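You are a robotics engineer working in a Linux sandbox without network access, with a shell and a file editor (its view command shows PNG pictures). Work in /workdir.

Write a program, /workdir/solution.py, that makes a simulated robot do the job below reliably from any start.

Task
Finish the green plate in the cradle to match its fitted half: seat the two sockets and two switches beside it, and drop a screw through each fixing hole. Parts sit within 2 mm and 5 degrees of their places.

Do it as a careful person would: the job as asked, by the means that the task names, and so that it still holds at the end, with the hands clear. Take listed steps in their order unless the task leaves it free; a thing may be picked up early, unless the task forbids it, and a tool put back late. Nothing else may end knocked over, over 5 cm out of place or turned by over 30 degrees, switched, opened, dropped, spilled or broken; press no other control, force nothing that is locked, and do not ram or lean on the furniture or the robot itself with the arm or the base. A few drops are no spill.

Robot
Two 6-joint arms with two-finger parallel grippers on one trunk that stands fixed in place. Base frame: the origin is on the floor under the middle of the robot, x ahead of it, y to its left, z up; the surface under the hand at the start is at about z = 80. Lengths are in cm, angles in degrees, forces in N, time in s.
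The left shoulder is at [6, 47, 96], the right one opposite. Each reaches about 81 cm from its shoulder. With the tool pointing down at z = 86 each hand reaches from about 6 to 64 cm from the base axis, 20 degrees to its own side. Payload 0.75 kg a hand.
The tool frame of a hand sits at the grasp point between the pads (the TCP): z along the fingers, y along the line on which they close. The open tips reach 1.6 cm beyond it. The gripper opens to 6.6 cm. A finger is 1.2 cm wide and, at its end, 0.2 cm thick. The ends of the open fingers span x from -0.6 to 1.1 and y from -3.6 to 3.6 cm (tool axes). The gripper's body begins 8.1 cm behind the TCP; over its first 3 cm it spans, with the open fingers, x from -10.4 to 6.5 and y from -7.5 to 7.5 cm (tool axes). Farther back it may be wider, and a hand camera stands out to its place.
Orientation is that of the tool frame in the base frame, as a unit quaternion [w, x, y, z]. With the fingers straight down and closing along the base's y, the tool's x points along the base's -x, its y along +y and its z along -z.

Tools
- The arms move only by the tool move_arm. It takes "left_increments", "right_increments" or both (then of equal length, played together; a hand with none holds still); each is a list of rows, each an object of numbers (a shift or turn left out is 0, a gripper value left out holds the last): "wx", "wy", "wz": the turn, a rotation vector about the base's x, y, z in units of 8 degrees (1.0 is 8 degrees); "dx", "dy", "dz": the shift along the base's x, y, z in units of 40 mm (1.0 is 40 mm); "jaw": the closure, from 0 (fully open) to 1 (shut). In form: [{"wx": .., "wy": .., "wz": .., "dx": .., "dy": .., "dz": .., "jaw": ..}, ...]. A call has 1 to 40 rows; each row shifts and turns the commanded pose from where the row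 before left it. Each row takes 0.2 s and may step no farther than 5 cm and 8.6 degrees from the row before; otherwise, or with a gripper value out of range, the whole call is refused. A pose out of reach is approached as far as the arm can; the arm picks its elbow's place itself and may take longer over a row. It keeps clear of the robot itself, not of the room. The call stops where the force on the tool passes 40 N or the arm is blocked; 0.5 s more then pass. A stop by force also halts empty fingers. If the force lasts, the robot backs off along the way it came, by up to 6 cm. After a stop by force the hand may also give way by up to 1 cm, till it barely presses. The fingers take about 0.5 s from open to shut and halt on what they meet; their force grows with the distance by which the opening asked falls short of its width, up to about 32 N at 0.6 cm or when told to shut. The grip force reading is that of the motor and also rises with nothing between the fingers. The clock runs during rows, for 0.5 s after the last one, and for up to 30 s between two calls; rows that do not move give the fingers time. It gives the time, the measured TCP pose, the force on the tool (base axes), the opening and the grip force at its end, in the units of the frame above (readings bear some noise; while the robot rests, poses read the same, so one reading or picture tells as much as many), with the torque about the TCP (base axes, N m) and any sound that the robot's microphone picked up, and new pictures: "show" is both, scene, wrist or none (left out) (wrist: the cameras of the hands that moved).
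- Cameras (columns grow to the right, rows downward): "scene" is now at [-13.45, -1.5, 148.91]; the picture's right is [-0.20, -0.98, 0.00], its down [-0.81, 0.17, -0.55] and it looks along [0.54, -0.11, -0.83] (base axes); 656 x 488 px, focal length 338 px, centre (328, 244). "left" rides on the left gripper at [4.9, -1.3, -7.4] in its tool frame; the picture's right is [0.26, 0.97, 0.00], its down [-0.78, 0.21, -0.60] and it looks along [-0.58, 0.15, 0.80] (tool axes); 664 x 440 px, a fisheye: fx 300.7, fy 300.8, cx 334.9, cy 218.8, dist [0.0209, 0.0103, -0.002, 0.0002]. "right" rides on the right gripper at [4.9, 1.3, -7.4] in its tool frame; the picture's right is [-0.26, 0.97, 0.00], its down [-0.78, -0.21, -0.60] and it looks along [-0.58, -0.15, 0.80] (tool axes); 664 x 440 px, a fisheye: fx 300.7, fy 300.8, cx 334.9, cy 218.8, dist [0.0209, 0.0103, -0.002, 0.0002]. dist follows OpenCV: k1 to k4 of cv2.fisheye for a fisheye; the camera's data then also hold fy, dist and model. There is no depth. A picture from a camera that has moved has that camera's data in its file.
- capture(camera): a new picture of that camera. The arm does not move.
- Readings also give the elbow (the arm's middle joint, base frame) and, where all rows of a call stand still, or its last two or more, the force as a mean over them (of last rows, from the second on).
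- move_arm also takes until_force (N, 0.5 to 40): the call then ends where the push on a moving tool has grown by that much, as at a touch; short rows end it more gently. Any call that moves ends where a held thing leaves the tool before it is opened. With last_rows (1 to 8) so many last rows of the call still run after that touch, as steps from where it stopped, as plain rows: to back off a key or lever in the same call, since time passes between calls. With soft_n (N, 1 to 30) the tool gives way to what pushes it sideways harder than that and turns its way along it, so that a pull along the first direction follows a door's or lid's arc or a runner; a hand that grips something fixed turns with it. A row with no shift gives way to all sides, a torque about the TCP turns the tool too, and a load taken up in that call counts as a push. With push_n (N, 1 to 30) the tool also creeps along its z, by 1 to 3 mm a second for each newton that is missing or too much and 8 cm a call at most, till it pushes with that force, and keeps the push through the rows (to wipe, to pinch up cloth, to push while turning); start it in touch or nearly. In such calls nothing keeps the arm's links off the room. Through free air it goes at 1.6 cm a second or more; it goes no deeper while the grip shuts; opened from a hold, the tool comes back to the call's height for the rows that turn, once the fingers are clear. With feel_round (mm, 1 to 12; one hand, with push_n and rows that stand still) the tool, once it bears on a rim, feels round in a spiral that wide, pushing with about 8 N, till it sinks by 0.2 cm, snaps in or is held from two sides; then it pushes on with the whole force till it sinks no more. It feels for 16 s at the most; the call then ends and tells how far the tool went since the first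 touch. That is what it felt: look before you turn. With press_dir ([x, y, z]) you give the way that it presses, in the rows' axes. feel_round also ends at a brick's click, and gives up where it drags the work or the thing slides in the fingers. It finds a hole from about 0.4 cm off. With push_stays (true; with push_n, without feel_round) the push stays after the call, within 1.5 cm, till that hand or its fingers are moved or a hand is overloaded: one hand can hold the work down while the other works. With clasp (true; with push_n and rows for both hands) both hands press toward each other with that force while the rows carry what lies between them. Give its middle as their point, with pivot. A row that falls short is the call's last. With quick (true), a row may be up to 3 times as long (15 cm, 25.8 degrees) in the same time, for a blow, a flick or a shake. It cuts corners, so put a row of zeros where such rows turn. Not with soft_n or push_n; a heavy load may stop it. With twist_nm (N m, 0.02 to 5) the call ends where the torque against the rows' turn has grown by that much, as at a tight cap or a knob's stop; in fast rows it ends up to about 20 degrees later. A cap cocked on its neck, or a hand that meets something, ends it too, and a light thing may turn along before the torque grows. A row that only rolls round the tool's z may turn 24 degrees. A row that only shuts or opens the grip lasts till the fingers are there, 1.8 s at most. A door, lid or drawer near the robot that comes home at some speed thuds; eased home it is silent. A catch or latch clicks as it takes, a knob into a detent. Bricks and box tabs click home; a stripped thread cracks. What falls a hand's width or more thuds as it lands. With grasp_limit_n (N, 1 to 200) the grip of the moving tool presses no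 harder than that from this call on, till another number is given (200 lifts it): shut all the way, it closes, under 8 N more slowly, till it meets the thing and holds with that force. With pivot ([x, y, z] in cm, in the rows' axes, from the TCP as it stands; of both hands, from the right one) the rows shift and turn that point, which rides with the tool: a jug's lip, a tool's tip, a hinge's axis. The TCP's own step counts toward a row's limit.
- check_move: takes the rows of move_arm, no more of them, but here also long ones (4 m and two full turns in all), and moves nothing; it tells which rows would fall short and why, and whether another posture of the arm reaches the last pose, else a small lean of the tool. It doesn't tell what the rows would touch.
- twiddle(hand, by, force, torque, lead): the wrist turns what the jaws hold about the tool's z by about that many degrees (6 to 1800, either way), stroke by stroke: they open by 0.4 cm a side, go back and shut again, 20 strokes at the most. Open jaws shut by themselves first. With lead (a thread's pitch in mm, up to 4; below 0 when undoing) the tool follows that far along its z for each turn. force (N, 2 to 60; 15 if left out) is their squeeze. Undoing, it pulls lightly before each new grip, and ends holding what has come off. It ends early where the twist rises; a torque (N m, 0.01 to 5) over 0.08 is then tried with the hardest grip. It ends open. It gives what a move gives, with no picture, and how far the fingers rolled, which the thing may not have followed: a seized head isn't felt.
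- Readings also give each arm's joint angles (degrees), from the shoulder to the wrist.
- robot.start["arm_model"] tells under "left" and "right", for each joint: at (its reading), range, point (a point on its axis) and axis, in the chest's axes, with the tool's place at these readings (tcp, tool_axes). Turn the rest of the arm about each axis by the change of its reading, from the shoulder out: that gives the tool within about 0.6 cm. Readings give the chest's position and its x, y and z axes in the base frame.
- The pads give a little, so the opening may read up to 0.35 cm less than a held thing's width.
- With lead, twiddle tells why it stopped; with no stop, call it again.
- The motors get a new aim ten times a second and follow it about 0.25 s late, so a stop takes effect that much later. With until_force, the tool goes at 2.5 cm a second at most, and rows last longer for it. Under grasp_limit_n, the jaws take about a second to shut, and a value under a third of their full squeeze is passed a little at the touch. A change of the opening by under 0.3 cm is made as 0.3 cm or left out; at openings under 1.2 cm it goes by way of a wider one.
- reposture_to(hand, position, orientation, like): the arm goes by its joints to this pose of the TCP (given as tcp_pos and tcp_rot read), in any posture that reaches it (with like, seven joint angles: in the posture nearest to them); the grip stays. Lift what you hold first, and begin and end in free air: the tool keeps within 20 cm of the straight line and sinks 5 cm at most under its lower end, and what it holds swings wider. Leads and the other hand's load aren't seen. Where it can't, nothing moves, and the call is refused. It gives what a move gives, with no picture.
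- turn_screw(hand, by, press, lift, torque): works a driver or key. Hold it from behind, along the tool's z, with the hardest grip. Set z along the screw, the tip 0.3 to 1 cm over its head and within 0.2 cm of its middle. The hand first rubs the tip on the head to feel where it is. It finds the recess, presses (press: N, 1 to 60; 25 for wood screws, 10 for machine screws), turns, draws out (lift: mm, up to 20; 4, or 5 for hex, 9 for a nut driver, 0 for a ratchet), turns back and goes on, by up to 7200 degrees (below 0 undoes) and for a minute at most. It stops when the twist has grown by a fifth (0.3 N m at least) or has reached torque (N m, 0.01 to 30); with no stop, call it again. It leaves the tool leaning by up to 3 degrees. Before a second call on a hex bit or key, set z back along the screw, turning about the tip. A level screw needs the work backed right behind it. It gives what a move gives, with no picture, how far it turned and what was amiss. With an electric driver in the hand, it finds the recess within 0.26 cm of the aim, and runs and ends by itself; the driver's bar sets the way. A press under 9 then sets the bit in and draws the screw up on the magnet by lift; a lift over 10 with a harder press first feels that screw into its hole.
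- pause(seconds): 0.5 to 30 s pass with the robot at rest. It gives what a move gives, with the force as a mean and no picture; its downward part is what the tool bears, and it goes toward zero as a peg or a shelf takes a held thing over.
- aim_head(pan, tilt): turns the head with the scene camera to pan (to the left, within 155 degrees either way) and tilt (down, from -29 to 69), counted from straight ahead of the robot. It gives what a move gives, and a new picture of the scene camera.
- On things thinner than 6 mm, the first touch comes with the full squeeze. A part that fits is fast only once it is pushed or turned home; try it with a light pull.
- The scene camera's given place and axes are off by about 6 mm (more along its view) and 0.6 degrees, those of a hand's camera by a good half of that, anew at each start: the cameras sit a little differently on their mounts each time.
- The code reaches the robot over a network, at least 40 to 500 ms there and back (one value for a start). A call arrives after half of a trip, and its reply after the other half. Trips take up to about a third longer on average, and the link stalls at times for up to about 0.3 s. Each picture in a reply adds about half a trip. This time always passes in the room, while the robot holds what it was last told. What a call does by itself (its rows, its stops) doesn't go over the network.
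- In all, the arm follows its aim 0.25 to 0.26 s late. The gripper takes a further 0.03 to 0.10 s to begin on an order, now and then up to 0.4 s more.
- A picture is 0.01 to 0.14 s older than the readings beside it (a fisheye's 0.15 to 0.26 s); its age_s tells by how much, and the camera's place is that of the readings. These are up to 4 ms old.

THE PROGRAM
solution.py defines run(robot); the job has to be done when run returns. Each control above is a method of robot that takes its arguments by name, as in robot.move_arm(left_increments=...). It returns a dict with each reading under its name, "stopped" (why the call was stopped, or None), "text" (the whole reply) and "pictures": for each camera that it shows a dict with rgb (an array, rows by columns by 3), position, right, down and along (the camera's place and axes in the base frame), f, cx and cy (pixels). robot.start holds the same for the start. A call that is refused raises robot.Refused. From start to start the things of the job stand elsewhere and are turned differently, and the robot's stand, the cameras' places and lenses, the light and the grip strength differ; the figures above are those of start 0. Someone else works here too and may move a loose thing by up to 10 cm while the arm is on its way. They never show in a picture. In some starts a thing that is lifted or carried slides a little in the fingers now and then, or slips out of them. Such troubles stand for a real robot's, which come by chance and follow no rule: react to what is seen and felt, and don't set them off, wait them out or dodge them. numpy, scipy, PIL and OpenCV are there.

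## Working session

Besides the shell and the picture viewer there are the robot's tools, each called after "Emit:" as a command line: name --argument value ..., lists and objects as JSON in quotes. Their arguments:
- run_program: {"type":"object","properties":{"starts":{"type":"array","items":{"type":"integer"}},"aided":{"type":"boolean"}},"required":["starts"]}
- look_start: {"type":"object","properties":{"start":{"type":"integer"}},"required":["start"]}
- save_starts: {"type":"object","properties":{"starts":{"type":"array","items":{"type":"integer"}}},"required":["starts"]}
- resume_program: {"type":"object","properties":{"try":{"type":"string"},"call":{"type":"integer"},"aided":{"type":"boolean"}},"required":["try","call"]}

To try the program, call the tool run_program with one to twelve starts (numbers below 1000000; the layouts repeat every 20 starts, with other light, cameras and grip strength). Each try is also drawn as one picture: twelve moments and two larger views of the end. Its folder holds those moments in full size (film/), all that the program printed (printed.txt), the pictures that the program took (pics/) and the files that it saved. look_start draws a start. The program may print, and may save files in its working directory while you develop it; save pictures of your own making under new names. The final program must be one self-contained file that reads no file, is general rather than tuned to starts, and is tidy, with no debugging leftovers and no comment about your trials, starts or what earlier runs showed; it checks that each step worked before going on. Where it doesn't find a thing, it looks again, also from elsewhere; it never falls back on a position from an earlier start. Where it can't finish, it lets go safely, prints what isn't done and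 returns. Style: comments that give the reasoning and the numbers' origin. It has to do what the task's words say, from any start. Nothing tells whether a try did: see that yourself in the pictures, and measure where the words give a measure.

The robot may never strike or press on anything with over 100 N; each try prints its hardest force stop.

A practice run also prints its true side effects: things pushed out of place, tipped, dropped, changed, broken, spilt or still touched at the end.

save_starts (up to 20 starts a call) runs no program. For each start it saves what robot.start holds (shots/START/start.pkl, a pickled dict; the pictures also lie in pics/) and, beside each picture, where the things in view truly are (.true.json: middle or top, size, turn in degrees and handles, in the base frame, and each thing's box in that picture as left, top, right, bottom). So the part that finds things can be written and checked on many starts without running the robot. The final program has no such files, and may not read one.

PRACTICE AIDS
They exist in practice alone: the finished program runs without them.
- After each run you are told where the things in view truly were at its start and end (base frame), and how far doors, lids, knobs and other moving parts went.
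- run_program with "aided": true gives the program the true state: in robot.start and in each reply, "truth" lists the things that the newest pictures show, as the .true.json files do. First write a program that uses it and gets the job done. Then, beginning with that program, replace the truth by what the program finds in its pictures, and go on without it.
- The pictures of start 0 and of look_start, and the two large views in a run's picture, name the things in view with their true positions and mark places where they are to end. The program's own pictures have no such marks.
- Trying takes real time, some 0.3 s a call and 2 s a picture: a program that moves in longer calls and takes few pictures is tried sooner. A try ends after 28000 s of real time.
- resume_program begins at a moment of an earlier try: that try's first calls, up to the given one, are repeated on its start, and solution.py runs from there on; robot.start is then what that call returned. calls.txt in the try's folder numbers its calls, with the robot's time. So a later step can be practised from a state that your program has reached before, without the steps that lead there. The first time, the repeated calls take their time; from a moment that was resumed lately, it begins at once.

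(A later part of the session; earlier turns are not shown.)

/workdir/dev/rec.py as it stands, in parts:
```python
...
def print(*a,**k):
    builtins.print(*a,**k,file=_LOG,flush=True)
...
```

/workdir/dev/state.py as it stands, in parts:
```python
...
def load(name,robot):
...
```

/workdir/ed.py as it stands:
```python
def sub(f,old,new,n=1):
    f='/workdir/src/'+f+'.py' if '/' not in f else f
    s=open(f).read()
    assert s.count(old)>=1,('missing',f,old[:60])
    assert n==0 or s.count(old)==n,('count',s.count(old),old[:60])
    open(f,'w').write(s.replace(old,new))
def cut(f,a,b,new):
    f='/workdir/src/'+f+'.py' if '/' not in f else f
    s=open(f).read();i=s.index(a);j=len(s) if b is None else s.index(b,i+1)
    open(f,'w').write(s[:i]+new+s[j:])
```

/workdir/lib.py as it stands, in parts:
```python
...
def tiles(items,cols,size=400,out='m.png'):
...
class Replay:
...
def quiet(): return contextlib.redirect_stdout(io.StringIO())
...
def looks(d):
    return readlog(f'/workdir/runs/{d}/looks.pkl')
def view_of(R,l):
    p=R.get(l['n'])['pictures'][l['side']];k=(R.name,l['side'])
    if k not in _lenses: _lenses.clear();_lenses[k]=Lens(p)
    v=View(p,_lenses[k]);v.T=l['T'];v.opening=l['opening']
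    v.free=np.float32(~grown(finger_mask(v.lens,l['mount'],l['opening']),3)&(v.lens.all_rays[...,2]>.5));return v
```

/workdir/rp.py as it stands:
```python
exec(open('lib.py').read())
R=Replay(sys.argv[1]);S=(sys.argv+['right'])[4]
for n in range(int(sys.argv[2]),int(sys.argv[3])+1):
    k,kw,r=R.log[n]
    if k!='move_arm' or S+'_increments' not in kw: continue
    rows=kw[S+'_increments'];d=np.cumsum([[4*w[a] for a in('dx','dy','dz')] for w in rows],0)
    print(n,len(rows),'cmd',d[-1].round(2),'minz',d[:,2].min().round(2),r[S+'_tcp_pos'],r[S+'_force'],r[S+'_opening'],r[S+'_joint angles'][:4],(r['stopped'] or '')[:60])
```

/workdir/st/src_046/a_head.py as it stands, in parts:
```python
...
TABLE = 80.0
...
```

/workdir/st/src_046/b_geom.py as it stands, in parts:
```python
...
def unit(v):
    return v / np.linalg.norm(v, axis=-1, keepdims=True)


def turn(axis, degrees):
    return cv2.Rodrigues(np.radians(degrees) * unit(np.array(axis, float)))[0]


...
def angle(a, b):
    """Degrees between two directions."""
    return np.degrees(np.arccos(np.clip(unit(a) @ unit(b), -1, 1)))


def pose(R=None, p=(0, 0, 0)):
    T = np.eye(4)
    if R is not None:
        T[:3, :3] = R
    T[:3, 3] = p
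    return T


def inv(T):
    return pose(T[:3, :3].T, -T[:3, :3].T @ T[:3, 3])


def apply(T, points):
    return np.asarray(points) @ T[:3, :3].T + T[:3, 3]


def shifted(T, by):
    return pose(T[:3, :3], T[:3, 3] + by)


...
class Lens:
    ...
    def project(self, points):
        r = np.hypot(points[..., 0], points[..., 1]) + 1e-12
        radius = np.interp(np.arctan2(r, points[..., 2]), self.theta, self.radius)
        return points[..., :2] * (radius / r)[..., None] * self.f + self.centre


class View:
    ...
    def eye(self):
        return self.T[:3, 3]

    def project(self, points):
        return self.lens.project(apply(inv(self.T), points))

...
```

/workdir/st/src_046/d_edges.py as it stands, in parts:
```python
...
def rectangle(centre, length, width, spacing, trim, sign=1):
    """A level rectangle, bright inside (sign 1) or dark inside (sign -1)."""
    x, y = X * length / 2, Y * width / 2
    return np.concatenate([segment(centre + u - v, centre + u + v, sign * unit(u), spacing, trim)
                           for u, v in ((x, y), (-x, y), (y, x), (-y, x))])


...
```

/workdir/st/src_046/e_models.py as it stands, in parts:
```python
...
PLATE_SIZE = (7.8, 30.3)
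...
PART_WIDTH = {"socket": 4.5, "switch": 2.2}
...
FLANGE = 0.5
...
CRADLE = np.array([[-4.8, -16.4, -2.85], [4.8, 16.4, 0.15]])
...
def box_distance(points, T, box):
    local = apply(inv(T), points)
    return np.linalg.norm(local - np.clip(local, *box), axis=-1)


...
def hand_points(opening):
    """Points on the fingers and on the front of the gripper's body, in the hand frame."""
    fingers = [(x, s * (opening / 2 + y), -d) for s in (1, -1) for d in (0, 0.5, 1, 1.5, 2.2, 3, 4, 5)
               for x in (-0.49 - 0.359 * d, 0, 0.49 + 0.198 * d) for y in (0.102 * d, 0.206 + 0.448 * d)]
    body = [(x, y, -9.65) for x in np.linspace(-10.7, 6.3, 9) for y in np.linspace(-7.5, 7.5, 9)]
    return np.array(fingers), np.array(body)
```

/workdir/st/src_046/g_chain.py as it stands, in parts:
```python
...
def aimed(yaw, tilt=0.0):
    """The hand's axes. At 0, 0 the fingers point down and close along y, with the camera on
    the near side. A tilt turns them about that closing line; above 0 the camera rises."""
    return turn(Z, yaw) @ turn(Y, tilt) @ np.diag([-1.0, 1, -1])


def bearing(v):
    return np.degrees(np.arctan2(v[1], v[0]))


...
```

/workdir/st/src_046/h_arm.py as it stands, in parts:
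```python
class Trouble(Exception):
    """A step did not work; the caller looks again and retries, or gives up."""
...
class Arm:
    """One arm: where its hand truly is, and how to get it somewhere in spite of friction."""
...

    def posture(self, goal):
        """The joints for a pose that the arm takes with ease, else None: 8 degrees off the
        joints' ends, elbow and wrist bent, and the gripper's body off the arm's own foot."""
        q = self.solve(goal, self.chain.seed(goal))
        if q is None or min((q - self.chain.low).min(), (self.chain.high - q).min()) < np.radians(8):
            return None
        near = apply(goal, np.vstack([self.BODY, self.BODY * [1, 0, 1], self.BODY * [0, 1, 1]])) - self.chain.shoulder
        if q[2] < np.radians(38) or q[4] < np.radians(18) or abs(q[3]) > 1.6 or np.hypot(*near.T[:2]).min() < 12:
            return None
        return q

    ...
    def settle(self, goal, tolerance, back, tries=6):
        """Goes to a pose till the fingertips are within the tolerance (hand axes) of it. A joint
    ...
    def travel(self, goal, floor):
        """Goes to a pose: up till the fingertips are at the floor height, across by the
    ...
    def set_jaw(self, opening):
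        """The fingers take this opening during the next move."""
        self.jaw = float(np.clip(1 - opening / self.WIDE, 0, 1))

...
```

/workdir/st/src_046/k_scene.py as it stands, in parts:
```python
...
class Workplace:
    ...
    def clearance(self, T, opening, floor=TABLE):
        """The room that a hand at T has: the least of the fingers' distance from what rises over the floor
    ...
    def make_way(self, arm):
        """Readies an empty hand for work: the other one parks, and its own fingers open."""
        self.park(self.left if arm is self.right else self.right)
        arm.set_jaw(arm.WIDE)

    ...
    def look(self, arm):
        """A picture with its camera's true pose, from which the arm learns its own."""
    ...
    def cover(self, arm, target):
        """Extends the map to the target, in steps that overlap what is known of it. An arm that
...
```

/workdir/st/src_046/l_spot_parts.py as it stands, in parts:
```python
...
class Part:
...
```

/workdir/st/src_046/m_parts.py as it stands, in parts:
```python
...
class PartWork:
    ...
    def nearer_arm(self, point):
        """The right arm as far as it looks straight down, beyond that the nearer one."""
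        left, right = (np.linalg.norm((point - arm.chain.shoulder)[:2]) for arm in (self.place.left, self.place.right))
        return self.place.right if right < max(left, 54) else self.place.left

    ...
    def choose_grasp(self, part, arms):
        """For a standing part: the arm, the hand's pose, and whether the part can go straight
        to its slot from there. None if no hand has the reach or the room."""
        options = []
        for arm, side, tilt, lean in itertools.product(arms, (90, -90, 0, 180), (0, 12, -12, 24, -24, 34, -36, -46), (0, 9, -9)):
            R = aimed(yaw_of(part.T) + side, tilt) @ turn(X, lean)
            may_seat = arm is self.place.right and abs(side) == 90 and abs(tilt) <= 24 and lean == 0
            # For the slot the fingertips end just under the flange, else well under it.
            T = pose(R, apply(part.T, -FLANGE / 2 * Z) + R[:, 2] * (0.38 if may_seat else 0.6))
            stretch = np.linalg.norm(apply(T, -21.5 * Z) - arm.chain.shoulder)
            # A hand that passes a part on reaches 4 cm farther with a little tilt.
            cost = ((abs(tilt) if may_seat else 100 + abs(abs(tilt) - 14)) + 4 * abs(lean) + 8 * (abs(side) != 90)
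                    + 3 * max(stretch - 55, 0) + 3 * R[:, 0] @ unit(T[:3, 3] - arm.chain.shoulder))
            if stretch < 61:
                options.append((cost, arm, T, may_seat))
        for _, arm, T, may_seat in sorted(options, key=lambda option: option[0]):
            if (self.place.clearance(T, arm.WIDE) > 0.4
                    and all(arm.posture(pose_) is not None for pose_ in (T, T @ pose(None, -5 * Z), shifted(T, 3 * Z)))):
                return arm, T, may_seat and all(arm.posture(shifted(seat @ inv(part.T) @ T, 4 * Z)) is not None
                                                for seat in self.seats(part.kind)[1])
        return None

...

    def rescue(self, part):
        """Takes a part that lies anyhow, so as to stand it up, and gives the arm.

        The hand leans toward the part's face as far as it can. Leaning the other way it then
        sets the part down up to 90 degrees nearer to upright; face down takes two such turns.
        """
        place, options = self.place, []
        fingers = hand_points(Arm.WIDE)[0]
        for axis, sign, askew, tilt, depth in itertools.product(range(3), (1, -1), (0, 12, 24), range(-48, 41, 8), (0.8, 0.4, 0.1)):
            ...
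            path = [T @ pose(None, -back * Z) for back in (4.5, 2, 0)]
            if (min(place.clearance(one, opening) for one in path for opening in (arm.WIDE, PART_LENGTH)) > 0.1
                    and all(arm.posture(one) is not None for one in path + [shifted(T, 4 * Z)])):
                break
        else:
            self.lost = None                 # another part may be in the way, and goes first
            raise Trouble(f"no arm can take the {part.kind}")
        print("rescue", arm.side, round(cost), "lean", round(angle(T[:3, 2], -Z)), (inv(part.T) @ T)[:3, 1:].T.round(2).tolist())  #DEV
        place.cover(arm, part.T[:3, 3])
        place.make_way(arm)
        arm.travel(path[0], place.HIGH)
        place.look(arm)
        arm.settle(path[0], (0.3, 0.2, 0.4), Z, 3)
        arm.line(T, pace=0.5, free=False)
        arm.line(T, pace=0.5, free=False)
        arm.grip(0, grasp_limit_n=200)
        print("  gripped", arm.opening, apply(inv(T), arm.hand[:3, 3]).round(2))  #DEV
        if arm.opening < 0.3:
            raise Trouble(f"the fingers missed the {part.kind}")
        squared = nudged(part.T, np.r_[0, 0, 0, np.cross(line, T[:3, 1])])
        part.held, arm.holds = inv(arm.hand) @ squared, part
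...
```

View /workdir/m.png

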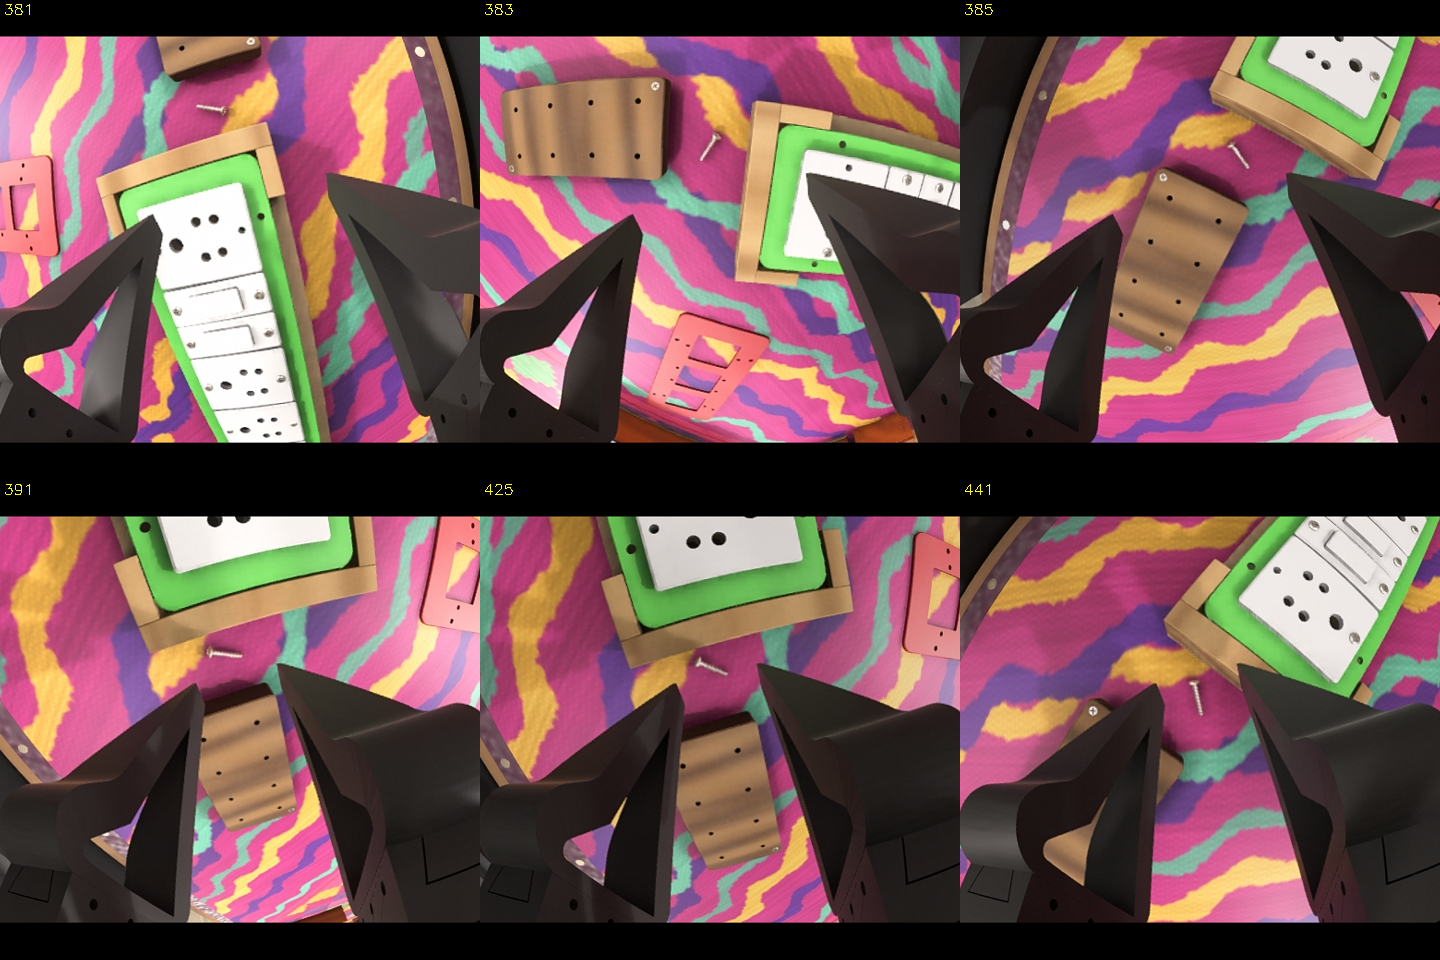

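```bash
cd /workdir && python3 rp.py 047_start169 408 415;python3 rp.py 047_start169 442 449; grep -v "  look\|state" runs/047_start169/log.txt | sed -n '/===== 451/,$p' | head -12| cut -c1-200; grep -h -B0 "^grasp.*True\|  gripped 0" runs/047*/log.txt | grep -A1 True | grep -v "^--" | cut -c1-120; grep "^grasp" runs/036*/log.txt | cut -c1-120
```

```text
408 9 cmd [ 0.08  0.04 -1.75] minz -2.16 [35.84, -38.94, 83.92] [0.7, 0.2, -1.3] 1.2 [3.8, 7.6, 0.0, 129.6] 
409 5 cmd [0.03 0.   0.02] minz 0.02 [35.88, -38.95, 83.92] [2.3, 1.1, -1.5] 1.2 [3.8, 7.6, 0.0, 129.6] 
410 8 cmd [-0.01  0.01  0.  ] minz -0.41 [35.91, -38.89, 83.91] [5.0, 0.3, -0.9] 1.2 [3.9, 7.5, 0.0, 129.6] 
411 9 cmd [ 0.02 -0.04 -1.8 ] minz -2.2 [35.68, -38.93, 82.13] [-4.9, 0.7, 0.5] 1.2 [3.9, 10.3, 0.0, 130.6] 
412 5 cmd [0.06 0.   0.  ] minz -0.22 [35.95, -38.97, 82.08] [0.6, 1.3, -1.4] 1.2 [3.9, 10.6, 0.0, 130.1] 
413 7 cmd [ 0.01  0.   -0.5 ] minz -0.9 [36.0, -38.91, 81.93] [-3.7, -0.9, 5.0] 1.21 [3.9, 10.9, 0.0, 130.2] 
414 3 cmd [0. 0. 0.] minz 0.0 [36.3, -38.85, 82.13] [1.1, 0.3, 3.9] 0.0 [3.9, 10.7, 0.0, 130.0] 
415 3 cmd [0.37 0.03 0.5 ] minz 0.5 [36.23, -38.81, 82.15] [1.2, 1.3, -3.0] 0.0 [3.9, 10.7, 0.0, 130.0] 
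442 9 cmd [-0.04  0.1  -1.7 ] minz -2.09 [36.87, -38.53, 83.75] [0.2, 0.2, 0.5] 1.2 [-2.6, 18.2, 0.0, 119.6] 
443 9 cmd [ 0.02 -0.01 -1.65] minz -2.04 [36.93, -38.53, 82.07] [4.8, 0.1, -1.9] 1.2 [-2.6, 20.7, 0.0, 119.9] 
444 7 cmd [-0.01  0.   -0.52] minz -0.91 [36.94, -38.51, 81.89] [2.2, -1.0, 6.9] 1.2 [-2.6, 21.0, 0.0, 119.9] 
445 3 cmd [0. 0. 0.] minz 0.0 [36.99, -38.55, 81.9] [2.0, -0.4, 5.1] 0.16 [-2.7, 21.0, 0.0, 119.9] 
446 11 cmd [ 0.09 -0.08  2.37] minz 1.02 [36.78, -38.57, 83.9] [-2.0, 0.3, -1.0] 0.16 [-2.7, 17.9, 0.0, 119.7] 
447 21 cmd [ 7.7  -5.41 -0.05] minz -0.6 [44.56, -44.03, 83.68] [-3.6, -0.7, -0.5] 0.16 [2.8, 18.7, 0.0, 110.3] 
448 10 cmd [ 0.14 -0.02 -1.99] minz -2.53 [44.75, -44.12, 82.12] [-2.0, -0.2, 6.4] 0.16 [3.0, 20.5, 0.0, 111.2] 
449 3 cmd [ 0.02 -0.08  0.41] minz 0.41 [44.74, -44.12, 82.14] [2.5, 0.6, 1.0] 0.16 [2.9, 20.5, 0.0, 111.2] 
===== 451 0 1
inspect 457 [(0.77, 1, [43.6, -43.3, 80.3])]
===== 457 0 1
grasp [ 43.64 -43.27  80.28] True cost 20 1.6 1 axis [1.   0.   0.09] room 3.95
  seen 0.83 [-0.05  0.04  0.  ]
   settle 0 [-0.02  0.17 -0.01] -1.2
   settle 1 [-0.06  0.13 -0.01] -2.0
   settle 2 [-0.08  0.18 -0.05] -1.4
   settle 3 [-0.17  0.08  0.05] -0.8
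   settle 4 [-0.04  0.1  -0.13] -0.6
   settle 0 [-0.08  0.06  0.03] -1.6
  gripped 0.44 [-0.04 -0.08 -0.23]
grasp [ 39.13 -45.26  80.28] True cost 68 1.6 1 axis [-1.   -0.   -0.09] room 0.6
grasp [ 39.09 -45.26  80.28] True cost 123 3.0 5 axis [-0.83  0.56 -0.01] room 0.82
grasp [ 40.39 -47.47  80.28] True cost 20 1.6 1 axis [ 1.   -0.    0.09] room 1.03
grasp [ 22.58 -36.97  80.28] True cost 66 1.6 1 axis [-1.    0.   -0.09] room 1.78
grasp [ 31.82 -37.87  80.28] True cost 39 1.6 1 axis [ 1.   -0.   -0.09] room 0.56
grasp [ 32.84 -39.64  80.28] True cost 87 1.25 1 axis [0.82 0.   0.57] room 0.51
grasp [ 35.41 -54.88  80.28] True cost 20 1.6 1 axis [1.   0.   0.09] room 1.75
grasp [ 35.56 -29.22  80.28] True cost 20 1.6 1 axis [1.   0.   0.09] room 1.07
grasp [ 38.77 -37.14  80.28] True cost 161 3.0 9 axis [ 0.94  0.27 -0.2 ] room 0.28
grasp [ 34.98 -38.39  80.28] True cost 81 3.0 9 axis [-0.45  0.86  0.24] room 0.78
grasp [ 34.96 -38.35  80.28] True cost 113 1.25 1 axis [-1.    0.   -0.09] room 0.35
grasp [ 35.46 -37.72  80.28] True cost 88 3.0 10 axis [-0.67  0.74  0.1 ] room 0.67
grasp [ 35.48 -37.74  80.28] True cost 159 1.25 1 axis [-0.91 -0.   -0.42] room 0.31
grasp [ 43.64 -43.27  80.28] True cost 20 1.6 1 axis [1.   0.   0.09] room 3.95
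grasp [ 44.35 -41.3   80.28] True cost 207 1.6 1 axis [ 1.   -0.    0.09] room 0.02
grasp [ 34.97 -36.71  80.28] True cost 79 3.0 7 axis [-0.38  0.91  0.19] room 0.84
grasp [ 34.84 -41.74  80.28] True cost 72 3.0 4 axis [0.   0.97 0.26] room 0.69
grasp [ 34.79 -44.21  80.28] True cost 204 1.6 1 axis [ 0.91 -0.   -0.42] room 0.09
grasp [ 39.8  -49.39  80.28] True cost 20 1.6 1 axis [1.   0.   0.09] room 5.45
grasp [ 34.28 -44.19  80.28] True cost 20 1.6 1 axis [ 1.   -0.    0.09] room 1.39
grasp [ 27.66 -34.92  80.28] True cost 32 1.6 1 axis [-1.    0.    0.09] room 2.59
grasp [ 26.22 -20.8   80.28] True cost 20 1.6 1 axis [ 1.   -0.    0.09] room 5.22
grasp [ 32.19 -43.03  81.68] True cost 260 1.6 1 axis [ 1.   -0.    0.09] room 8.12
grasp [ 35.02 -36.51  80.28] True cost 77 3.0 7 axis [-0.29  0.92  0.25] room 0.62
grasp [ 34.58 -43.34  80.28] True cost 117 1.6 1 axis [0.82 0.   0.57] room 0.34
grasp [ 35.67 -41.73  80.28] True cost 43 1.6 1 axis [1.   0.   0.09] room 0.62
grasp [ 32.89 -22.13  81.5 ] False cost 2 1.6 1 axis [0.34 0.   0.94] room 2.39
grasp [ 34.55 -43.27  80.28] True cost 100 1.6 1 axis [1.   0.   0.09] room 0.87
grasp [ 48.17 -34.07  81.4 ] False cost 0 1.6 1 axis [0.34 0.   0.94] room 4.3
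```

```bash
cd /workdir && grep -v "  look\|state" runs/047_start167/log.txt | sed -n '/===== 318/,$p' | cut -c1-200 | head -60; cat gs.py
```

```text
===== 318 0 1
inspect 324 [(0.78, 1, [37.6, -45.4, 80.3])]
Trying again: the fingers have no room at a screw.
===== 328 0 1
inspect 334 [(0.78, 1, [37.6, -45.3, 80.3])]
===== 338 0 1
Trying again: the fingers have no room at a screw.
===== 338 0 1
inspect 344 [(0.77, 1, [37.6, -45.3, 80.3])]
===== 348 0 1
Trying again: the fingers have no room at a screw.
===== 348 0 1
inspect 354 [(0.78, 1, [37.6, -45.3, 80.3])]
===== 358 0 1
Trying again: the fingers have no room at a screw.
===== 358 0 1
inspect 364 [(0.77, 1, [37.6, -45.3, 80.3])]
===== 368 0 1
inspect 374 []
Trying again: the fingers have no room at a screw.
===== 374 0 1
inspect 381 [(0.78, 1, [37.5, -45.4, 80.3])]
===== 385 0 1
Trying again: the fingers have no room at a screw.
===== 385 0 1
inspect 391 [(0.77, 1, [37.6, -45.4, 80.3])]
===== 395 0 1
screws [(0.62, 1, [37.6, -45.4, 80.3]), (0.36, 1, [26.9, -75.8, 80.3])]
Trying again: no loose screw was in view.
===== 427 0 1
inspect 433 []
inspect 440 [(0.77, 1, [37.6, -45.4, 80.3])]
Trying again: the fingers have no room at a screw.
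===== 444 0 1
inspect 450 [(0.78, 1, [37.6, -45.3, 80.3])]
===== 454 0 1
screws [(0.67, 1, [37.6, -45.4, 80.3]), (0.33, 1, [35.6, -30.8, 80.3])]
Trying again: no loose screw was in view.
===== 486 0 1
inspect 492 []
inspect 498 [(0.77, 1, [37.6, -45.4, 80.3])]
Trying again: the fingers have no room at a screw.
===== 502 0 1
inspect 508 [(0.78, 1, [37.6, -45.3, 80.3])]
===== 512 0 1
screws [(0.64, 1, [37.6, -45.4, 80.3]), (0.3, 1, [35.6, -29.3, 80.3]), (0.29, 1, [56.1, -38.7, 80.3])]
Trying again: no loose screw was in view.
===== 544 0 1
inspect 550 [(0.3, 1, [35.6, -29.2, 80.3])]
grasp [ 35.56 -29.22  80.28] True cost 20 1.6 1 axis [1.   0.   0.09] room 1.07
  seen 0.3 [0. 0. 0.]
   settle 0 [ 0.11 -0.05 -0.01] -0.3
   settle 0 [ 0.    0.11 -0.03] -2.0
  gripped 0.0 [ 0.15 -0.   -0.24]
Giving up: the fingers missed a screw.
Not done: 0 socket(s), 0 switch(es), 1 screw(s).
plate [(np.float32(0.77), array([ 44.316, -29.463]))]
screw socket -2.33 2.3 [np.float64(-0.25), np.float64(-0.25)]
screw socket -2.33 -2.3 [np.float64(-0.25), np.float64(-0.25), np.float64(-0.25)]
screw switch -5.85 2.3 [np.float64(-0.25), np.float64(-0.25), np.float64(-0.25)]
import glob,re,sys
rows=[]
for f in sorted(glob.glob('runs/%s/log.txt'%sys.argv[1])):
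    for blk in open(f).read().split('=====')[1:]:
        g=re.findall(r'grasp \[.*?\] (True|False) cost (\d+) (\(.*?\)) axis (\[.*?\]) room (\S+)',blk)
        if not g: continue
        gr=re.findall(r'gripped (\S+) (\[.*?\])',blk);seen=re.findall(r'seen (\S+) ',blk)
        rows.append((g[0][0],int(g[0][1]),f[5:-8].replace('_start','/'),g[0][2][1:-1],g[0][4],seen[:1],[a for a,b in gr],gr and re.sub(' +',' ',gr[0][1]),'str',blk.count('straighten from'),'peck',blk.count('peck'),re.findall('Trying again: (.{20})',blk)))
n=0
for r in sorted(rows):
    if r[1]>55 or r[9]>int(r[0]=='True') or r[11]>2 or len(r[6])>1 or (r[12] and r[5] and float(r[5][0])>.45): print(*r)
    else: n+=1
print(n,'plain')
```

```bash
cd /workdir && python3 gs.py '0[23][0-9]_*' | grep "^True" | cut -c1-190 | tail -50; sed -n '/def grasps/,/def pick/p' st/src_030/q_screws.py | head -60
```

```text
True 20 022/85 1.6, True 7.53 ['0.83'] ['0.45'] [ 0.16 -0.04 -0.24] str 2 peck 1 []
True 20 022/86 1.6, True 1.57 ['0.84'] ['0.44'] [ 0.22 0.01 -0.23] str 4 peck 5 []
True 20 022/92 1.6, True 0.66 ['0.82'] ['0.44'] [-0.01 -0.02 -0.13] str 2 peck 1 []
True 32 021/69 1.6, True 4.91 ['0.59'] ['0.46'] [ 0.23 -0.04 -0.22] str 2 peck 2 []
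True 32 022/88 1.6, True 1.16 ['0.7'] ['0.44'] [ 0.26 0. -0.23] str 4 peck 1 []
True 32 030/107 1.6, True 4.22 ['0.54'] ['0.43'] [ 0.19 0.06 -0.28] str 4 peck 1 []
True 33 021/67 1.6, True 0.6 ['0.84'] ['0.45'] [0.23 0.17 0.01] str 2 peck 1 []
True 36 030/144 1.6, True 0.57 ['0.78'] ['0.44'] [ 0.13 -0.02 -0.2 ] str 1 peck 1 ['the screw is not in ']
True 59 022/88 1.6, True 0.69 ['0.3'] ['0.0'] [ 0.12 -0.02 0.03] str 0 peck 0 ['the fingers missed a']
True 62 022/85 1.6, True 1.79 ['0.32'] ['0.0'] [-0.27 -0.13 -0.08] str 0 peck 0 []
True 62 022/85 1.6, True 1.94 ['0.32'] ['0.0'] [-0.27 -0.07 -0.1 ] str 0 peck 0 ['the fingers missed a']
True 62 022/85 1.6, True 1.94 ['0.33'] ['0.0'] [-0.24 -0.05 -0.09] str 0 peck 0 ['the fingers missed a']
True 62 022/85 1.6, True 1.96 ['0.3'] ['0.0'] [-0.3 -0.05 -0.09] str 0 peck 0 ['the fingers missed a']
True 62 030/144 1.6, True 1.81 ['0.28'] ['0.0'] [-0.21 -0.03 -0.03] str 0 peck 0 ['the fingers missed a']
True 62 030/144 1.6, True 1.84 ['0.3'] ['0.0'] [-0.2 -0.04 -0.06] str 0 peck 0 ['the fingers missed a']
True 62 030/144 1.6, True 1.84 ['0.31'] ['0.0'] [-0.18 -0.22 -0.07] str 0 peck 0 ['the fingers missed a']
True 62 030/144 1.6, True 1.85 ['0.31'] ['0.0'] [-0.21 -0.18 -0.05] str 0 peck 0 ['the fingers missed a']
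True 65 021/64 1.6, True 1.22 ['0.79'] ['0.44'] [ 0.06 -0.03 0.13] str 1 peck 0 ['the right arm stoppe']
True 65 022/88 1.6, True 1.17 ['0.28'] ['0.0'] [ 0.03 -0.12 0.05] str 0 peck 0 ['the fingers missed a']
True 66 030/144 1.6, True 1.78 ['0.75'] ['0.44'] [-0.11 -0.15 0.09] str 1 peck 1 []
True 67 021/61 1.25, True 0.49 ['0.84'] ['0.44'] [-0.24 -0.26 -0.03] str 1 peck 1 []
True 73 022/88 1.25, True 0.62 ['0.29'] ['0.0'] [0.17 0.01 0.01] str 0 peck 0 ['the fingers missed a']
True 101 030/134 1.6, True 0.29 ['0.76'] ['0.43'] [-0.22 -0.03 -0.07] str 3 peck 1 []
True 104 030/154 1.6, True 0.28 ['0.69'] ['0.44'] [-0.22 0.11 -0.07] str 6 peck 0 ['a screw does not go ']
True 117 022/85 1.25, True 0.4 ['0.3'] ['0.0'] [0.08 0.02 0.12] str 0 peck 0 ['the fingers missed a']
True 117 022/85 1.25, True 0.4 ['0.3'] ['0.0'] [0.13 0. 0.13] str 0 peck 0 ['the fingers missed a']
True 137 022/88 1.6, True 0.22 ['0.3'] ['0.0'] [ 0.42 0.11 -0.19] str 0 peck 0 ['the fingers missed a']
True 144 021/69 1.0, False 0.79 ['0.73'] ['0.16'] [ 1.32 -0.12 0.14] str 0 peck 0 []
True 145 030/154 1.25, True 0.28 ['0.73'] ['0.17', '0.0'] [-0.25 -0.47 0.08] str 0 peck 0 ['the fingers missed a']
True 146 030/134 1.25, True 0.27 ['0.83'] ['0.14', '0.0'] [-0.35 -0.52 0.03] str 0 peck 0 ['the fingers missed a']
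True 152 021/67 1.0, False 0.66 ['0.58'] [] [] str 0 peck 0 ['the right arm stoppe']
True 152 030/107 1.0, False 0.64 ['0.53'] ['0.0'] [ 1.55 -0.12 0.29] str 0 peck 0 []
True 152 030/107 1.0, False 0.66 ['0.7'] ['0.0'] [ 1.57 -0.02 0.25] str 0 peck 0 []
True 152 030/107 1.0, False 0.67 ['0.44'] ['0.14'] [ 1.57 -0.05 0.11] str 0 peck 0 []
True 213 022/91 2.6, False 0.39 ['0.63'] ['1.72'] [ 0.46 0.65 -0.24] str 0 peck 0 []
True 215 022/88 1.6, True 0.15 ['0.29'] ['0.0'] [-0.03 -0.11 0.29] str 0 peck 0 ['the fingers missed a']
True 240 030/154 2.6, False 0.34 ['0.66'] [] [] str 0 peck 0 ['the right arm stoppe']
True 247 030/154 2.6, False 0.29 ['0.65'] ['1.68'] [ 0.4 -0.66 -0.03] str 0 peck 0 []
True 256 022/88 1.6, True 0.06 ['0.3'] ['0.0'] [-0.24 0.01 0.32] str 0 peck 0 ['the fingers missed a']
    def grasps(self, screw, floor):
        """The ways to take a screw: cost, the hand's pose, its opening, and whether it gets the head.

        A standing screw is taken from any side and at the slant that suits the hole, a lying one across
        its length with the fingertips on the table. Its shank or its two ends only serve to get it off a wall.
        """
        def low(R, at, gap):
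            return pose(R, (*at[:2], max(at[2], floor + gap + 0.5 * abs(R[2, 0]) + 0.4 * abs(R[2, 1]))))
        outward = bearing(screw.head - self.arm.chain.shoulder)
        yaws = bearing(screw.axis) + np.array([0, 180]) if screw.lying else outward + np.arange(-150, 151, 15)
        for yaw, tilt, aside in itertools.product(yaws, range(-30, 31, 10), (0.1, 0.3, -0.25, 0.4, -0.42)):
            for variant in (0, 12, -12) if screw.lying else (0.55, 0.3):
                R = aimed(yaw, tilt)
                if screw.lying:
                    R = turn(screw.axis, variant) @ R
                    T = low(R, screw.head - aside * R[:, 0] - Z, 0.06)
                    cost = 0.3 * angle(R.T @ screw.axis, turn(Y, self.SLANT) @ Z)
                else:
                    T = low(R, screw.head - R @ (aside, 0, -variant), 0.18)
                    cost = abs(tilt + self.SLANT) + 15 * (tilt > 0) + abs(yaw - outward) / 15 + 60 * (0.55 - variant)
                cost += 200 * max(0.2 + apply(inv(T), screw.head)[2], 0) + 200 * max(abs(aside) - 0.2, 0)
                yield from ((cost, T, 1.6, True), (cost + 8, T, 1.25, True))
            if screw.lying and abs(tilt) <= 10:
                for turned, at, opening in ((0, screw.head + 1.3 * screw.axis, 1.0), (90, screw.middle, 2.6)):
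                    R = aimed(yaw + turned, tilt)
                    yield 120 + turned / 2 + 2 * abs(tilt) + 40 * abs(aside), low(R, at - aside * R[:, 0] - Z, 0.04), opening, False

    def choose_grasp(self, screw):
        """The best of those grasps, with a want of room counted in."""
        floor, least, best = self.place.floor(screw.head), np.inf, None
        for cost, T, opening, by_head in sorted(self.grasps(screw, floor), key=lambda grasp: grasp[0]):
            if cost > least:
                break
            room = self.place.clearance(T, opening, floor)
            cost += 150 * max(0.6 - room, 0) + 300 * max(0.25 - room, 0)
            if room > 0.02 and cost < least and all(self.arm.posture(shifted(T, h * Z)) is not None for h in (0, 4)):
                least, best = cost, (T, opening, by_head)
        if best is None:
            raise Trouble("the fingers have no room at a screw")
        print("grasp", screw.head.round(2), screw.lying, "cost", round(least), best[1:], "axis", (best[0][:3, :3].T @ screw.axis).round(2), "room", round(self.place.clearance(*best[:2], floor), 2))  #DEV
        return best

    def pick(self, screw, other_end=True):
```

```bash
cd /workdir && cat > w8.py <<'E'
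exec(open('lib.py').read())
I=[]
for d,ns in (('047_start169',(391,425,441)),('047_start167',(324,)),('047_start161',(298,300,296))):
  R=Replay(d);L={l['n']:l for l in looks(d)}
  for n in ns:
    if n not in L: continue
    l=L[n];v=view_of(R,l)
    top=v.project(apply(l['plate'],rectangle(.15*Z,9.6,32.8,.3,0)[:,0]));bl=v.project(apply(l['block'],rectangle(0*Z,5.6,11.2,.3,0)[:,0]))
    pl=v.project(apply(l['plate'],rectangle(0*Z,*PLATE_SIZE,.3,0)[:,0]))
    I.append((v.rgb,v.project(apply(l['plate'],[(-2,-17,0)]))[0],130,n,np.r_[top,bl],pl))
tiles(I,3,500)
E
python3 w8.py
```

```text
(no output)
```

View /workdir/m.png

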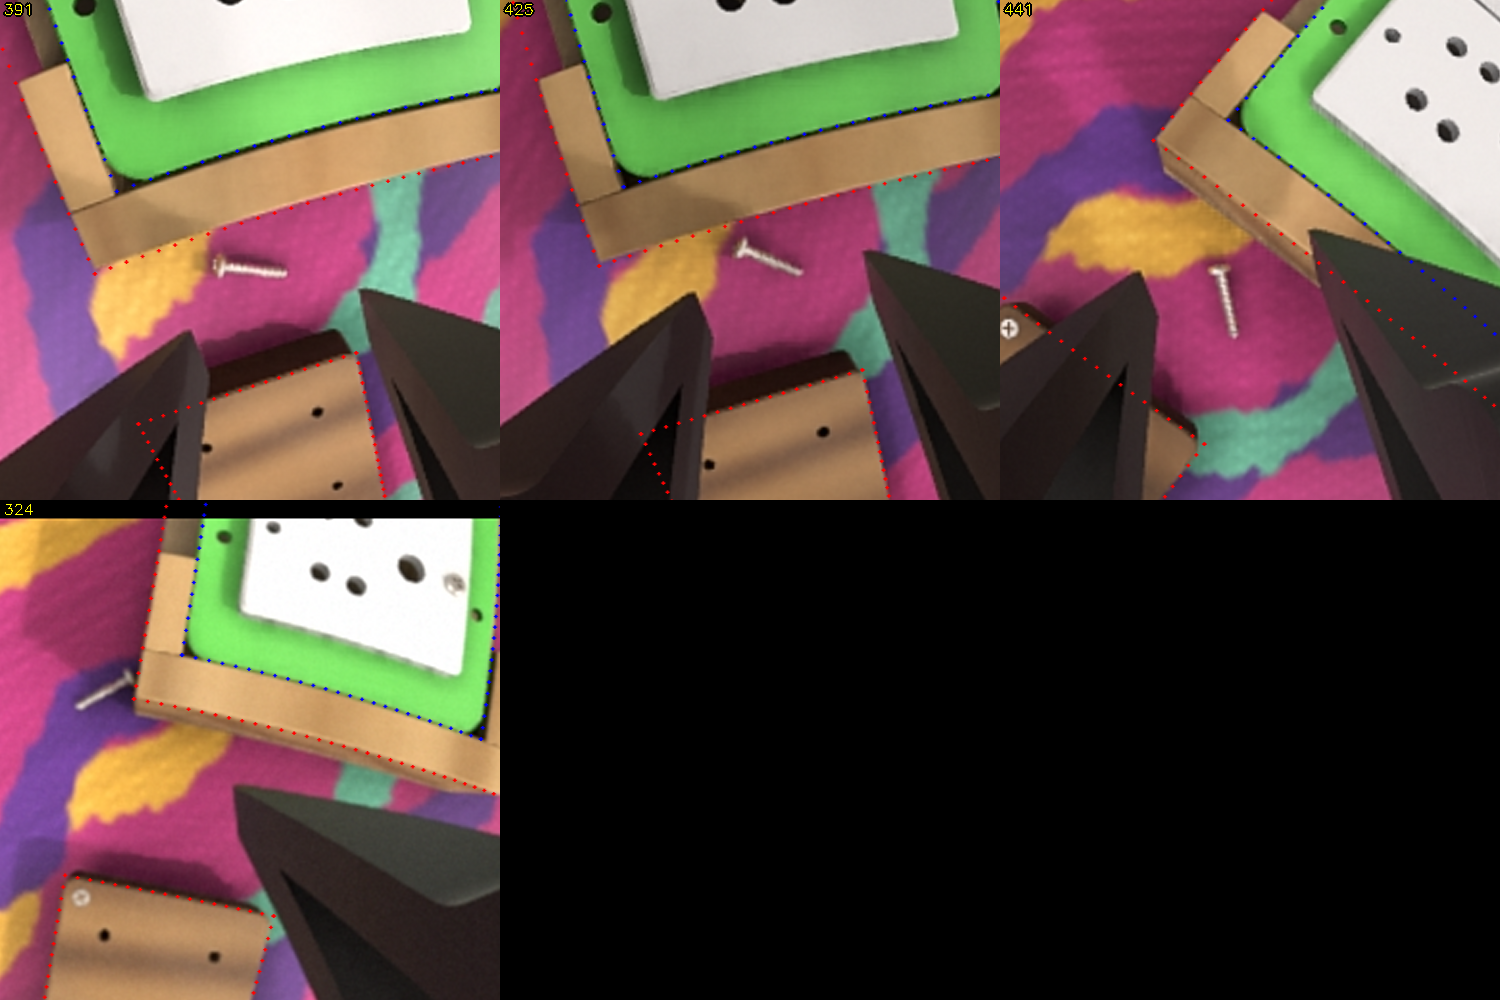

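```bash
cd /workdir && python3 - <<'E'
from ed import *
cut('m_parts','    def rescue(self, part):','        place.cover(arm, part.T[:3, 3])\n        place.make_way(arm)\n        arm.travel(path[0], place.HIGH)','''    def rescue_grasp(self, part):
        """For a part that lies anyhow: the arm, the hand's pose and opening, and the part's axis along which it closes.

        The hand leans toward the part's face as far as it can. Leaning the other way it then
        sets the part down up to 90 degrees nearer to upright; face down takes two such turns.
        """
        place, options = self.place, []
        for axis, sign, askew in itertools.product(range(3), (1, -1), (0, 12, -12, 24, -24)):
            line, opening = sign * part.T[:3, axis], min(np.ptp(part.box[:, axis]) + 1.5, Arm.WIDE)
            lean, fingers = 90 - angle(line, Z) + askew, hand_points(opening)[0]
            if abs(lean) > 45 or (abs(askew) > 12 and lean * askew > 0):
                continue
            middle, across = apply(part.T, part.box.mean(0) if axis == 2 else -FLANGE / 2 * Z), unit(np.cross(Z, line))
            breadth = 1 / np.max(np.abs(across @ part.T[:3, :3]) / np.ptp(part.box, axis=0))
            for tilt, depth, aside in itertools.product(range(-48, 41, 8), (0.8, 0.4, 0.1), (0, 0.22, -0.22)):
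                R = turn(Z, bearing(line) - 90) @ turn(X, lean) @ aimed(0, tilt)
                T = pose(R, middle + depth * R[:, 2] + aside * breadth * across)
                raised = max(TABLE + 0.12 - apply(T, fingers)[:, 2].min(), 0)
                cost = (2 * max(angle(R[:, 2], -part.T[:3, 2]) - 32, 0) + 0.5 * angle(R[:, 2], -Z) + abs(askew)
                        + 20 * (lean * askew > 0) + (0, 10, 200)[axis] + 30 * (raised - depth) + 200 * abs(aside))
                options += [(cost + 10 * (arm is not self.nearer_arm(middle)), arm, shifted(T, raised * Z), opening, line)
                            for arm in (place.right, place.left) if arm.stretch(T) < 61]
        for cost, arm, T, opening, line in sorted(options, key=lambda option: option[0]):
            path = [T @ pose(None, -back * Z) for back in (0, 2, 4.5)]
            if (all(place.clearance(one, gap) > 0.1 for one in path for gap in (opening, opening - 1))
                    and all(arm.posture(one) is not None for one in path + [shifted(T, 4 * Z)])):
                print("rescue", arm.side, round(cost), "lean", round(angle(T[:3, 2], -Z)), (inv(part.T) @ T)[:3, 1:].T.round(2).tolist())  #DEV
                return arm, T, opening, line
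        self.lost = None                     # another part may be in the way, and goes first
        raise Trouble(f"no arm can take the {part.kind}")

    def rescue(self, part):
        """Takes a part that lies anyhow, so as to stand it up, and gives the arm."""
        place = self.place
        arm, T, opening, line = self.rescue_grasp(part)
        above = T @ pose(None, -4.5 * Z)
''')
sub('m_parts','''        arm.travel(path[0], place.HIGH)
        place.look(arm)
        arm.settle(path[0], (0.3, 0.2, 0.4), Z, 3)''','''        arm.travel(above, place.HIGH)
        place.look(arm)
        arm.set_jaw(opening)
        arm.settle(above, (0.3, 0.2, 0.4), Z, 3)''')
sub('m_parts','stretch = np.linalg.norm(apply(T, -21.5 * Z) - arm.chain.shoulder)','stretch = arm.stretch(T)')
sub('h_arm','''    def posture(self, goal):''','''    def stretch(self, goal):
        """How far the wrist, 21.5 behind the fingertips, would be from the shoulder; 61 at the most."""
        return np.linalg.norm(apply(goal, -21.5 * Z) - self.chain.shoulder)

    def posture(self, goal):''')
E
cat > w9.py <<'E'
exec(open('lib.py').read());exec(open('dev/state.py').read())
from scipy.spatial import ConvexHull
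R=Replay('047_start163');J=load('st/ck_047_start163_163.pkl',R);W=J.place;W.parts=[]
k,T=pickle.load(open('st/p163.pkl','rb'));t=time.time();J.parts.rescue_grasp(Part(k,T,1));print(time.time()-t)
rng=np.random.default_rng(0)
def rests(kind):
    P=Part(kind,np.eye(4),1);H=ConvexHull(P.corners);c=np.array([0,0,-.6]);out={}
    for e,s in zip(H.equations,H.simplices):
        p=c-(e[:3]@c+e[3])*e[:3]
        if (H.equations[:,:3]@p+H.equations[:,3]).max()<1e-6: out[tuple(e[:3].round(3))]=e[:3]
    return list(out.values())
RS={k:rests(k) for k in PART_WIDTH};print({k:[round(angle(n,-Z)) for n in v] for k,v in RS.items()})
n=bad=0
while n<120:
    kind=['socket','switch'][n%2];nn=RS[kind][rng.integers(len(RS[kind]))]
    Rr=turn(Z,rng.uniform(0,360))@Rotation.align_vectors([-Z],[nn])[0].as_matrix()
    P=Part(kind,np.eye(4),1);p=apply(W.plate,(rng.uniform(-14,14),rng.uniform(-14,24),0));p[2]=TABLE-(P.corners@Rr[2]).min();P.T=pose(Rr,p)
    c=apply(P.T,P.corners)
    if box_distance(np.r_[c,(c[:,None]+c[None]).reshape(-1,3)/2],W.plate,CRADLE).min()<=0: continue
    n+=1
    try:
        with quiet(): (P.stands and J.parts.choose_grasp(P,(W.right,W.left))) or J.parts.rescue_grasp(P)
    except Trouble: bad+=1;print(kind,round(angle(nn,-Z)),apply(inv(W.plate),p).round(1),'wall',box_distance(c,W.plate,CRADLE).min().round(1),'r',np.linalg.norm((p-W.right.chain.shoulder)[:2]).round())
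print(bad,n)
E
time python3 w9.py
```

```text
rescue left 317 lean 32 [[0.0, 0.21, 0.98], [-0.52, 0.84, -0.18], [-0.42, 0.45, -0.93]]
0.8041653633117676
{'socket': [65, 54, 54, 65, 0, 180], 'switch': [70, 54, 54, 70, 0, 148, 180, 148]}Traceback (most recent call last):
  File "/workdir/w9.py", line 22, in <module>
    with quiet(): (P.stands and J.parts.choose_grasp(P,(W.right,W.left))) or J.parts.rescue_grasp(P)
                                ~~~~~~~~~~~~~~~~~~~~^^^^^^^^^^^^^^^^^^^^
  File "/workdir/src/m_parts.py", line 118, in choose_grasp
    for seat in self.seats(part.kind)[1])
                ~~~~~~~~~~^^^^^^^^^^^
  File "/workdir/src/m_parts.py", line 96, in seats
    slot = next(slot for slot in self.place.empty if slot[0] == kind)
StopIteration

real	0m2.799s
user	0m2.340s
sys	0m0.198s
```

```bash
cd /workdir && sed -i 's/W.parts=\[\]/W.parts=[];W.empty=list(SLOTS)/' w9.py && time python3 w9.py
```

```text
rescue left 317 lean 32 [[0.0, 0.21, 0.98], [-0.52, 0.84, -0.18], [-0.42, 0.45, -0.93]]
0.8192801475524902
{'socket': [65, 54, 54, 65, 0, 180], 'switch': [70, 54, 54, 70, 0, 148, 180, 148]}
0 120
real	0m26.609s
user	0m25.964s
sys	0m0.116s
```

```bash
cd /workdir && sed -i 's/W.plate,CRADLE).min()<=0: continue/W.plate,CRADLE).min()<=0 or box_distance(c,W.plate,CRADLE).min()>.7: continue/; s/n<120/n<80/' w9.py && time python3 w9.py
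```

```text
rescue left 317 lean 32 [[0.0, 0.21, 0.98], [-0.52, 0.84, -0.18], [-0.42, 0.45, -0.93]]
0.8538241386413574
{'socket': [65, 54, 54, 65, 0, 180], 'switch': [70, 54, 54, 70, 0, 148, 180, 148]}
0 80
real	0m20.608s
user	0m20.004s
sys	0m0.135s
```

```bash
cd /workdir && for s in 161 171 174 178; do echo "#### $s"; grep -v "  look\|state\|  on \|settle [0-4] " runs/047_start$s/log.txt | grep "=====\|^grasp\|gripped 0\|Trying\|inspect\|settle 5\|^screws" | sed -n '/===== [0-9]* 0 [123]$/,$p' | cut -c1-150 | grep -v ===== | tail -22; done
```

```text
#### 161
grasp [ 23.68 -46.02  81.65] False cost 45 1.6 1 axis [-0.17  0.    0.98] room 6.34
  gripped 0.41 [ 0.04  0.04 -0.56]
grasp [ 31.95 -38.66  81.7 ] False cost 231 1.6 1 axis [0.5  0.   0.87] room 0.09
  gripped 0.41 [ 0.14 -0.12 -0.17]
inspect 444 [(0.8, 1, [39.1, -45.3, 80.3])]
grasp [ 39.13 -45.26  80.28] True cost 68 1.6 1 axis [-1.   -0.   -0.09] room 0.6
  gripped 0.0 [0.34 0.09 0.36]
Trying again: the fingers missed a screw.
inspect 459 [(0.79, 1, [39.1, -45.3, 80.3])]
grasp [ 39.09 -45.26  80.28] True cost 123 3.0 5 axis [-0.83  0.56 -0.01] room 0.82
inspect 473 [(0.78, 1, [40.4, -47.5, 80.3])]
grasp [ 40.39 -47.47  80.28] True cost 20 1.6 1 axis [ 1.   -0.    0.09] room 1.03
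  gripped 0.44 [ 0.13 -0.15 -0.18]
#### 171
grasp [ 33.55 -63.61  81.7 ] False cost 0 1.6 1 axis [0.34 0.   0.94] room 6.14
  gripped 0.43 [ 0.19 -0.05 -0.61]
grasp [ 24.94 -37.11  81.65] False cost 5 1.6 1 axis [0.34 0.   0.94] room 6.37
  gripped 0.43 [ 0.08 -0.06 -0.56]
inspect 375 [(0.66, 1, [44.4, -41.3, 80.3]), (0.36, 1, [44.7, -40.4, 80.3])]
grasp [ 44.35 -41.3   80.28] True cost 207 1.6 1 axis [ 1.   -0.    0.09] room 0.02
  gripped 0.43 [ 0.58  0.1  -0.04]
#### 174
grasp [ 41.2  -29.87  81.65] False cost 60 1.6 1 axis [0.34 0.   0.94] room 0.36
  gripped 0.44 [ 0.29  0.03 -0.48]
inspect 382 [(0.8, 1, [35.0, -36.7, 80.3])]
grasp [ 34.97 -36.71  80.28] True cost 79 3.0 7 axis [-0.38  0.91  0.19] room 0.84
inspect 401 [(0.67, 1, [34.8, -41.7, 80.3])]
grasp [ 34.84 -41.74  80.28] True cost 72 3.0 4 axis [0.   0.97 0.26] room 0.69
inspect 416 [(0.79, 1, [34.8, -44.2, 80.3]), (0.67, 1, [34.0, -44.3, 80.3])]
grasp [ 34.79 -44.21  80.28] True cost 204 1.6 1 axis [ 0.91 -0.   -0.42] room 0.09
  gripped 0.15 [0.17 0.09 0.3 ]
inspect 434 [(0.78, 1, [39.8, -49.4, 80.3])]
grasp [ 39.8  -49.39  80.28] True cost 20 1.6 1 axis [1.   0.   0.09] room 5.45
  gripped 0.44 [ 0.12  0.05 -0.18]
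inspect 468 [(0.66, 1, [34.3, -44.2, 80.3])]
grasp [ 34.28 -44.19  80.28] True cost 20 1.6 1 axis [ 1.   -0.    0.09] room 1.39
  gripped 0.42 [ 0.11  0.04 -0.18]
#### 178
grasp [ 33.4  -42.93  82.6 ] False cost 81 1.6 1 axis [0.34 0.   0.94] room 7.8
inspect 413 [(0.82, 1, [31.9, -43.0, 81.7])]
Trying again: the fingers have no room at a screw.
inspect 419 [(0.59, 1, [32.2, -43.0, 81.7])]
inspect 425 [(0.8, 1, [27.7, -34.9, 80.3])]
grasp [ 27.66 -34.92  80.28] True cost 32 1.6 1 axis [-1.    0.    0.09] room 2.59
  gripped 0.46 [ 0.17 -0.01 -0.18]
inspect 472 [(0.51, 1, [26.2, -20.8, 80.3])]
grasp [ 26.22 -20.8   80.28] True cost 20 1.6 1 axis [ 1.   -0.    0.09] room 5.22
  gripped 0.46 [ 0.21  0.17 -0.18]
inspect 521 []
inspect 527 [(0.59, 1, [32.2, -43.0, 81.7])]
grasp [ 32.19 -43.03  81.68] True cost 260 1.6 1 axis [ 1.   -0.    0.09] room 8.12
  gripped 0.46 [ 0.02 -0.03 -0.2 ]
```

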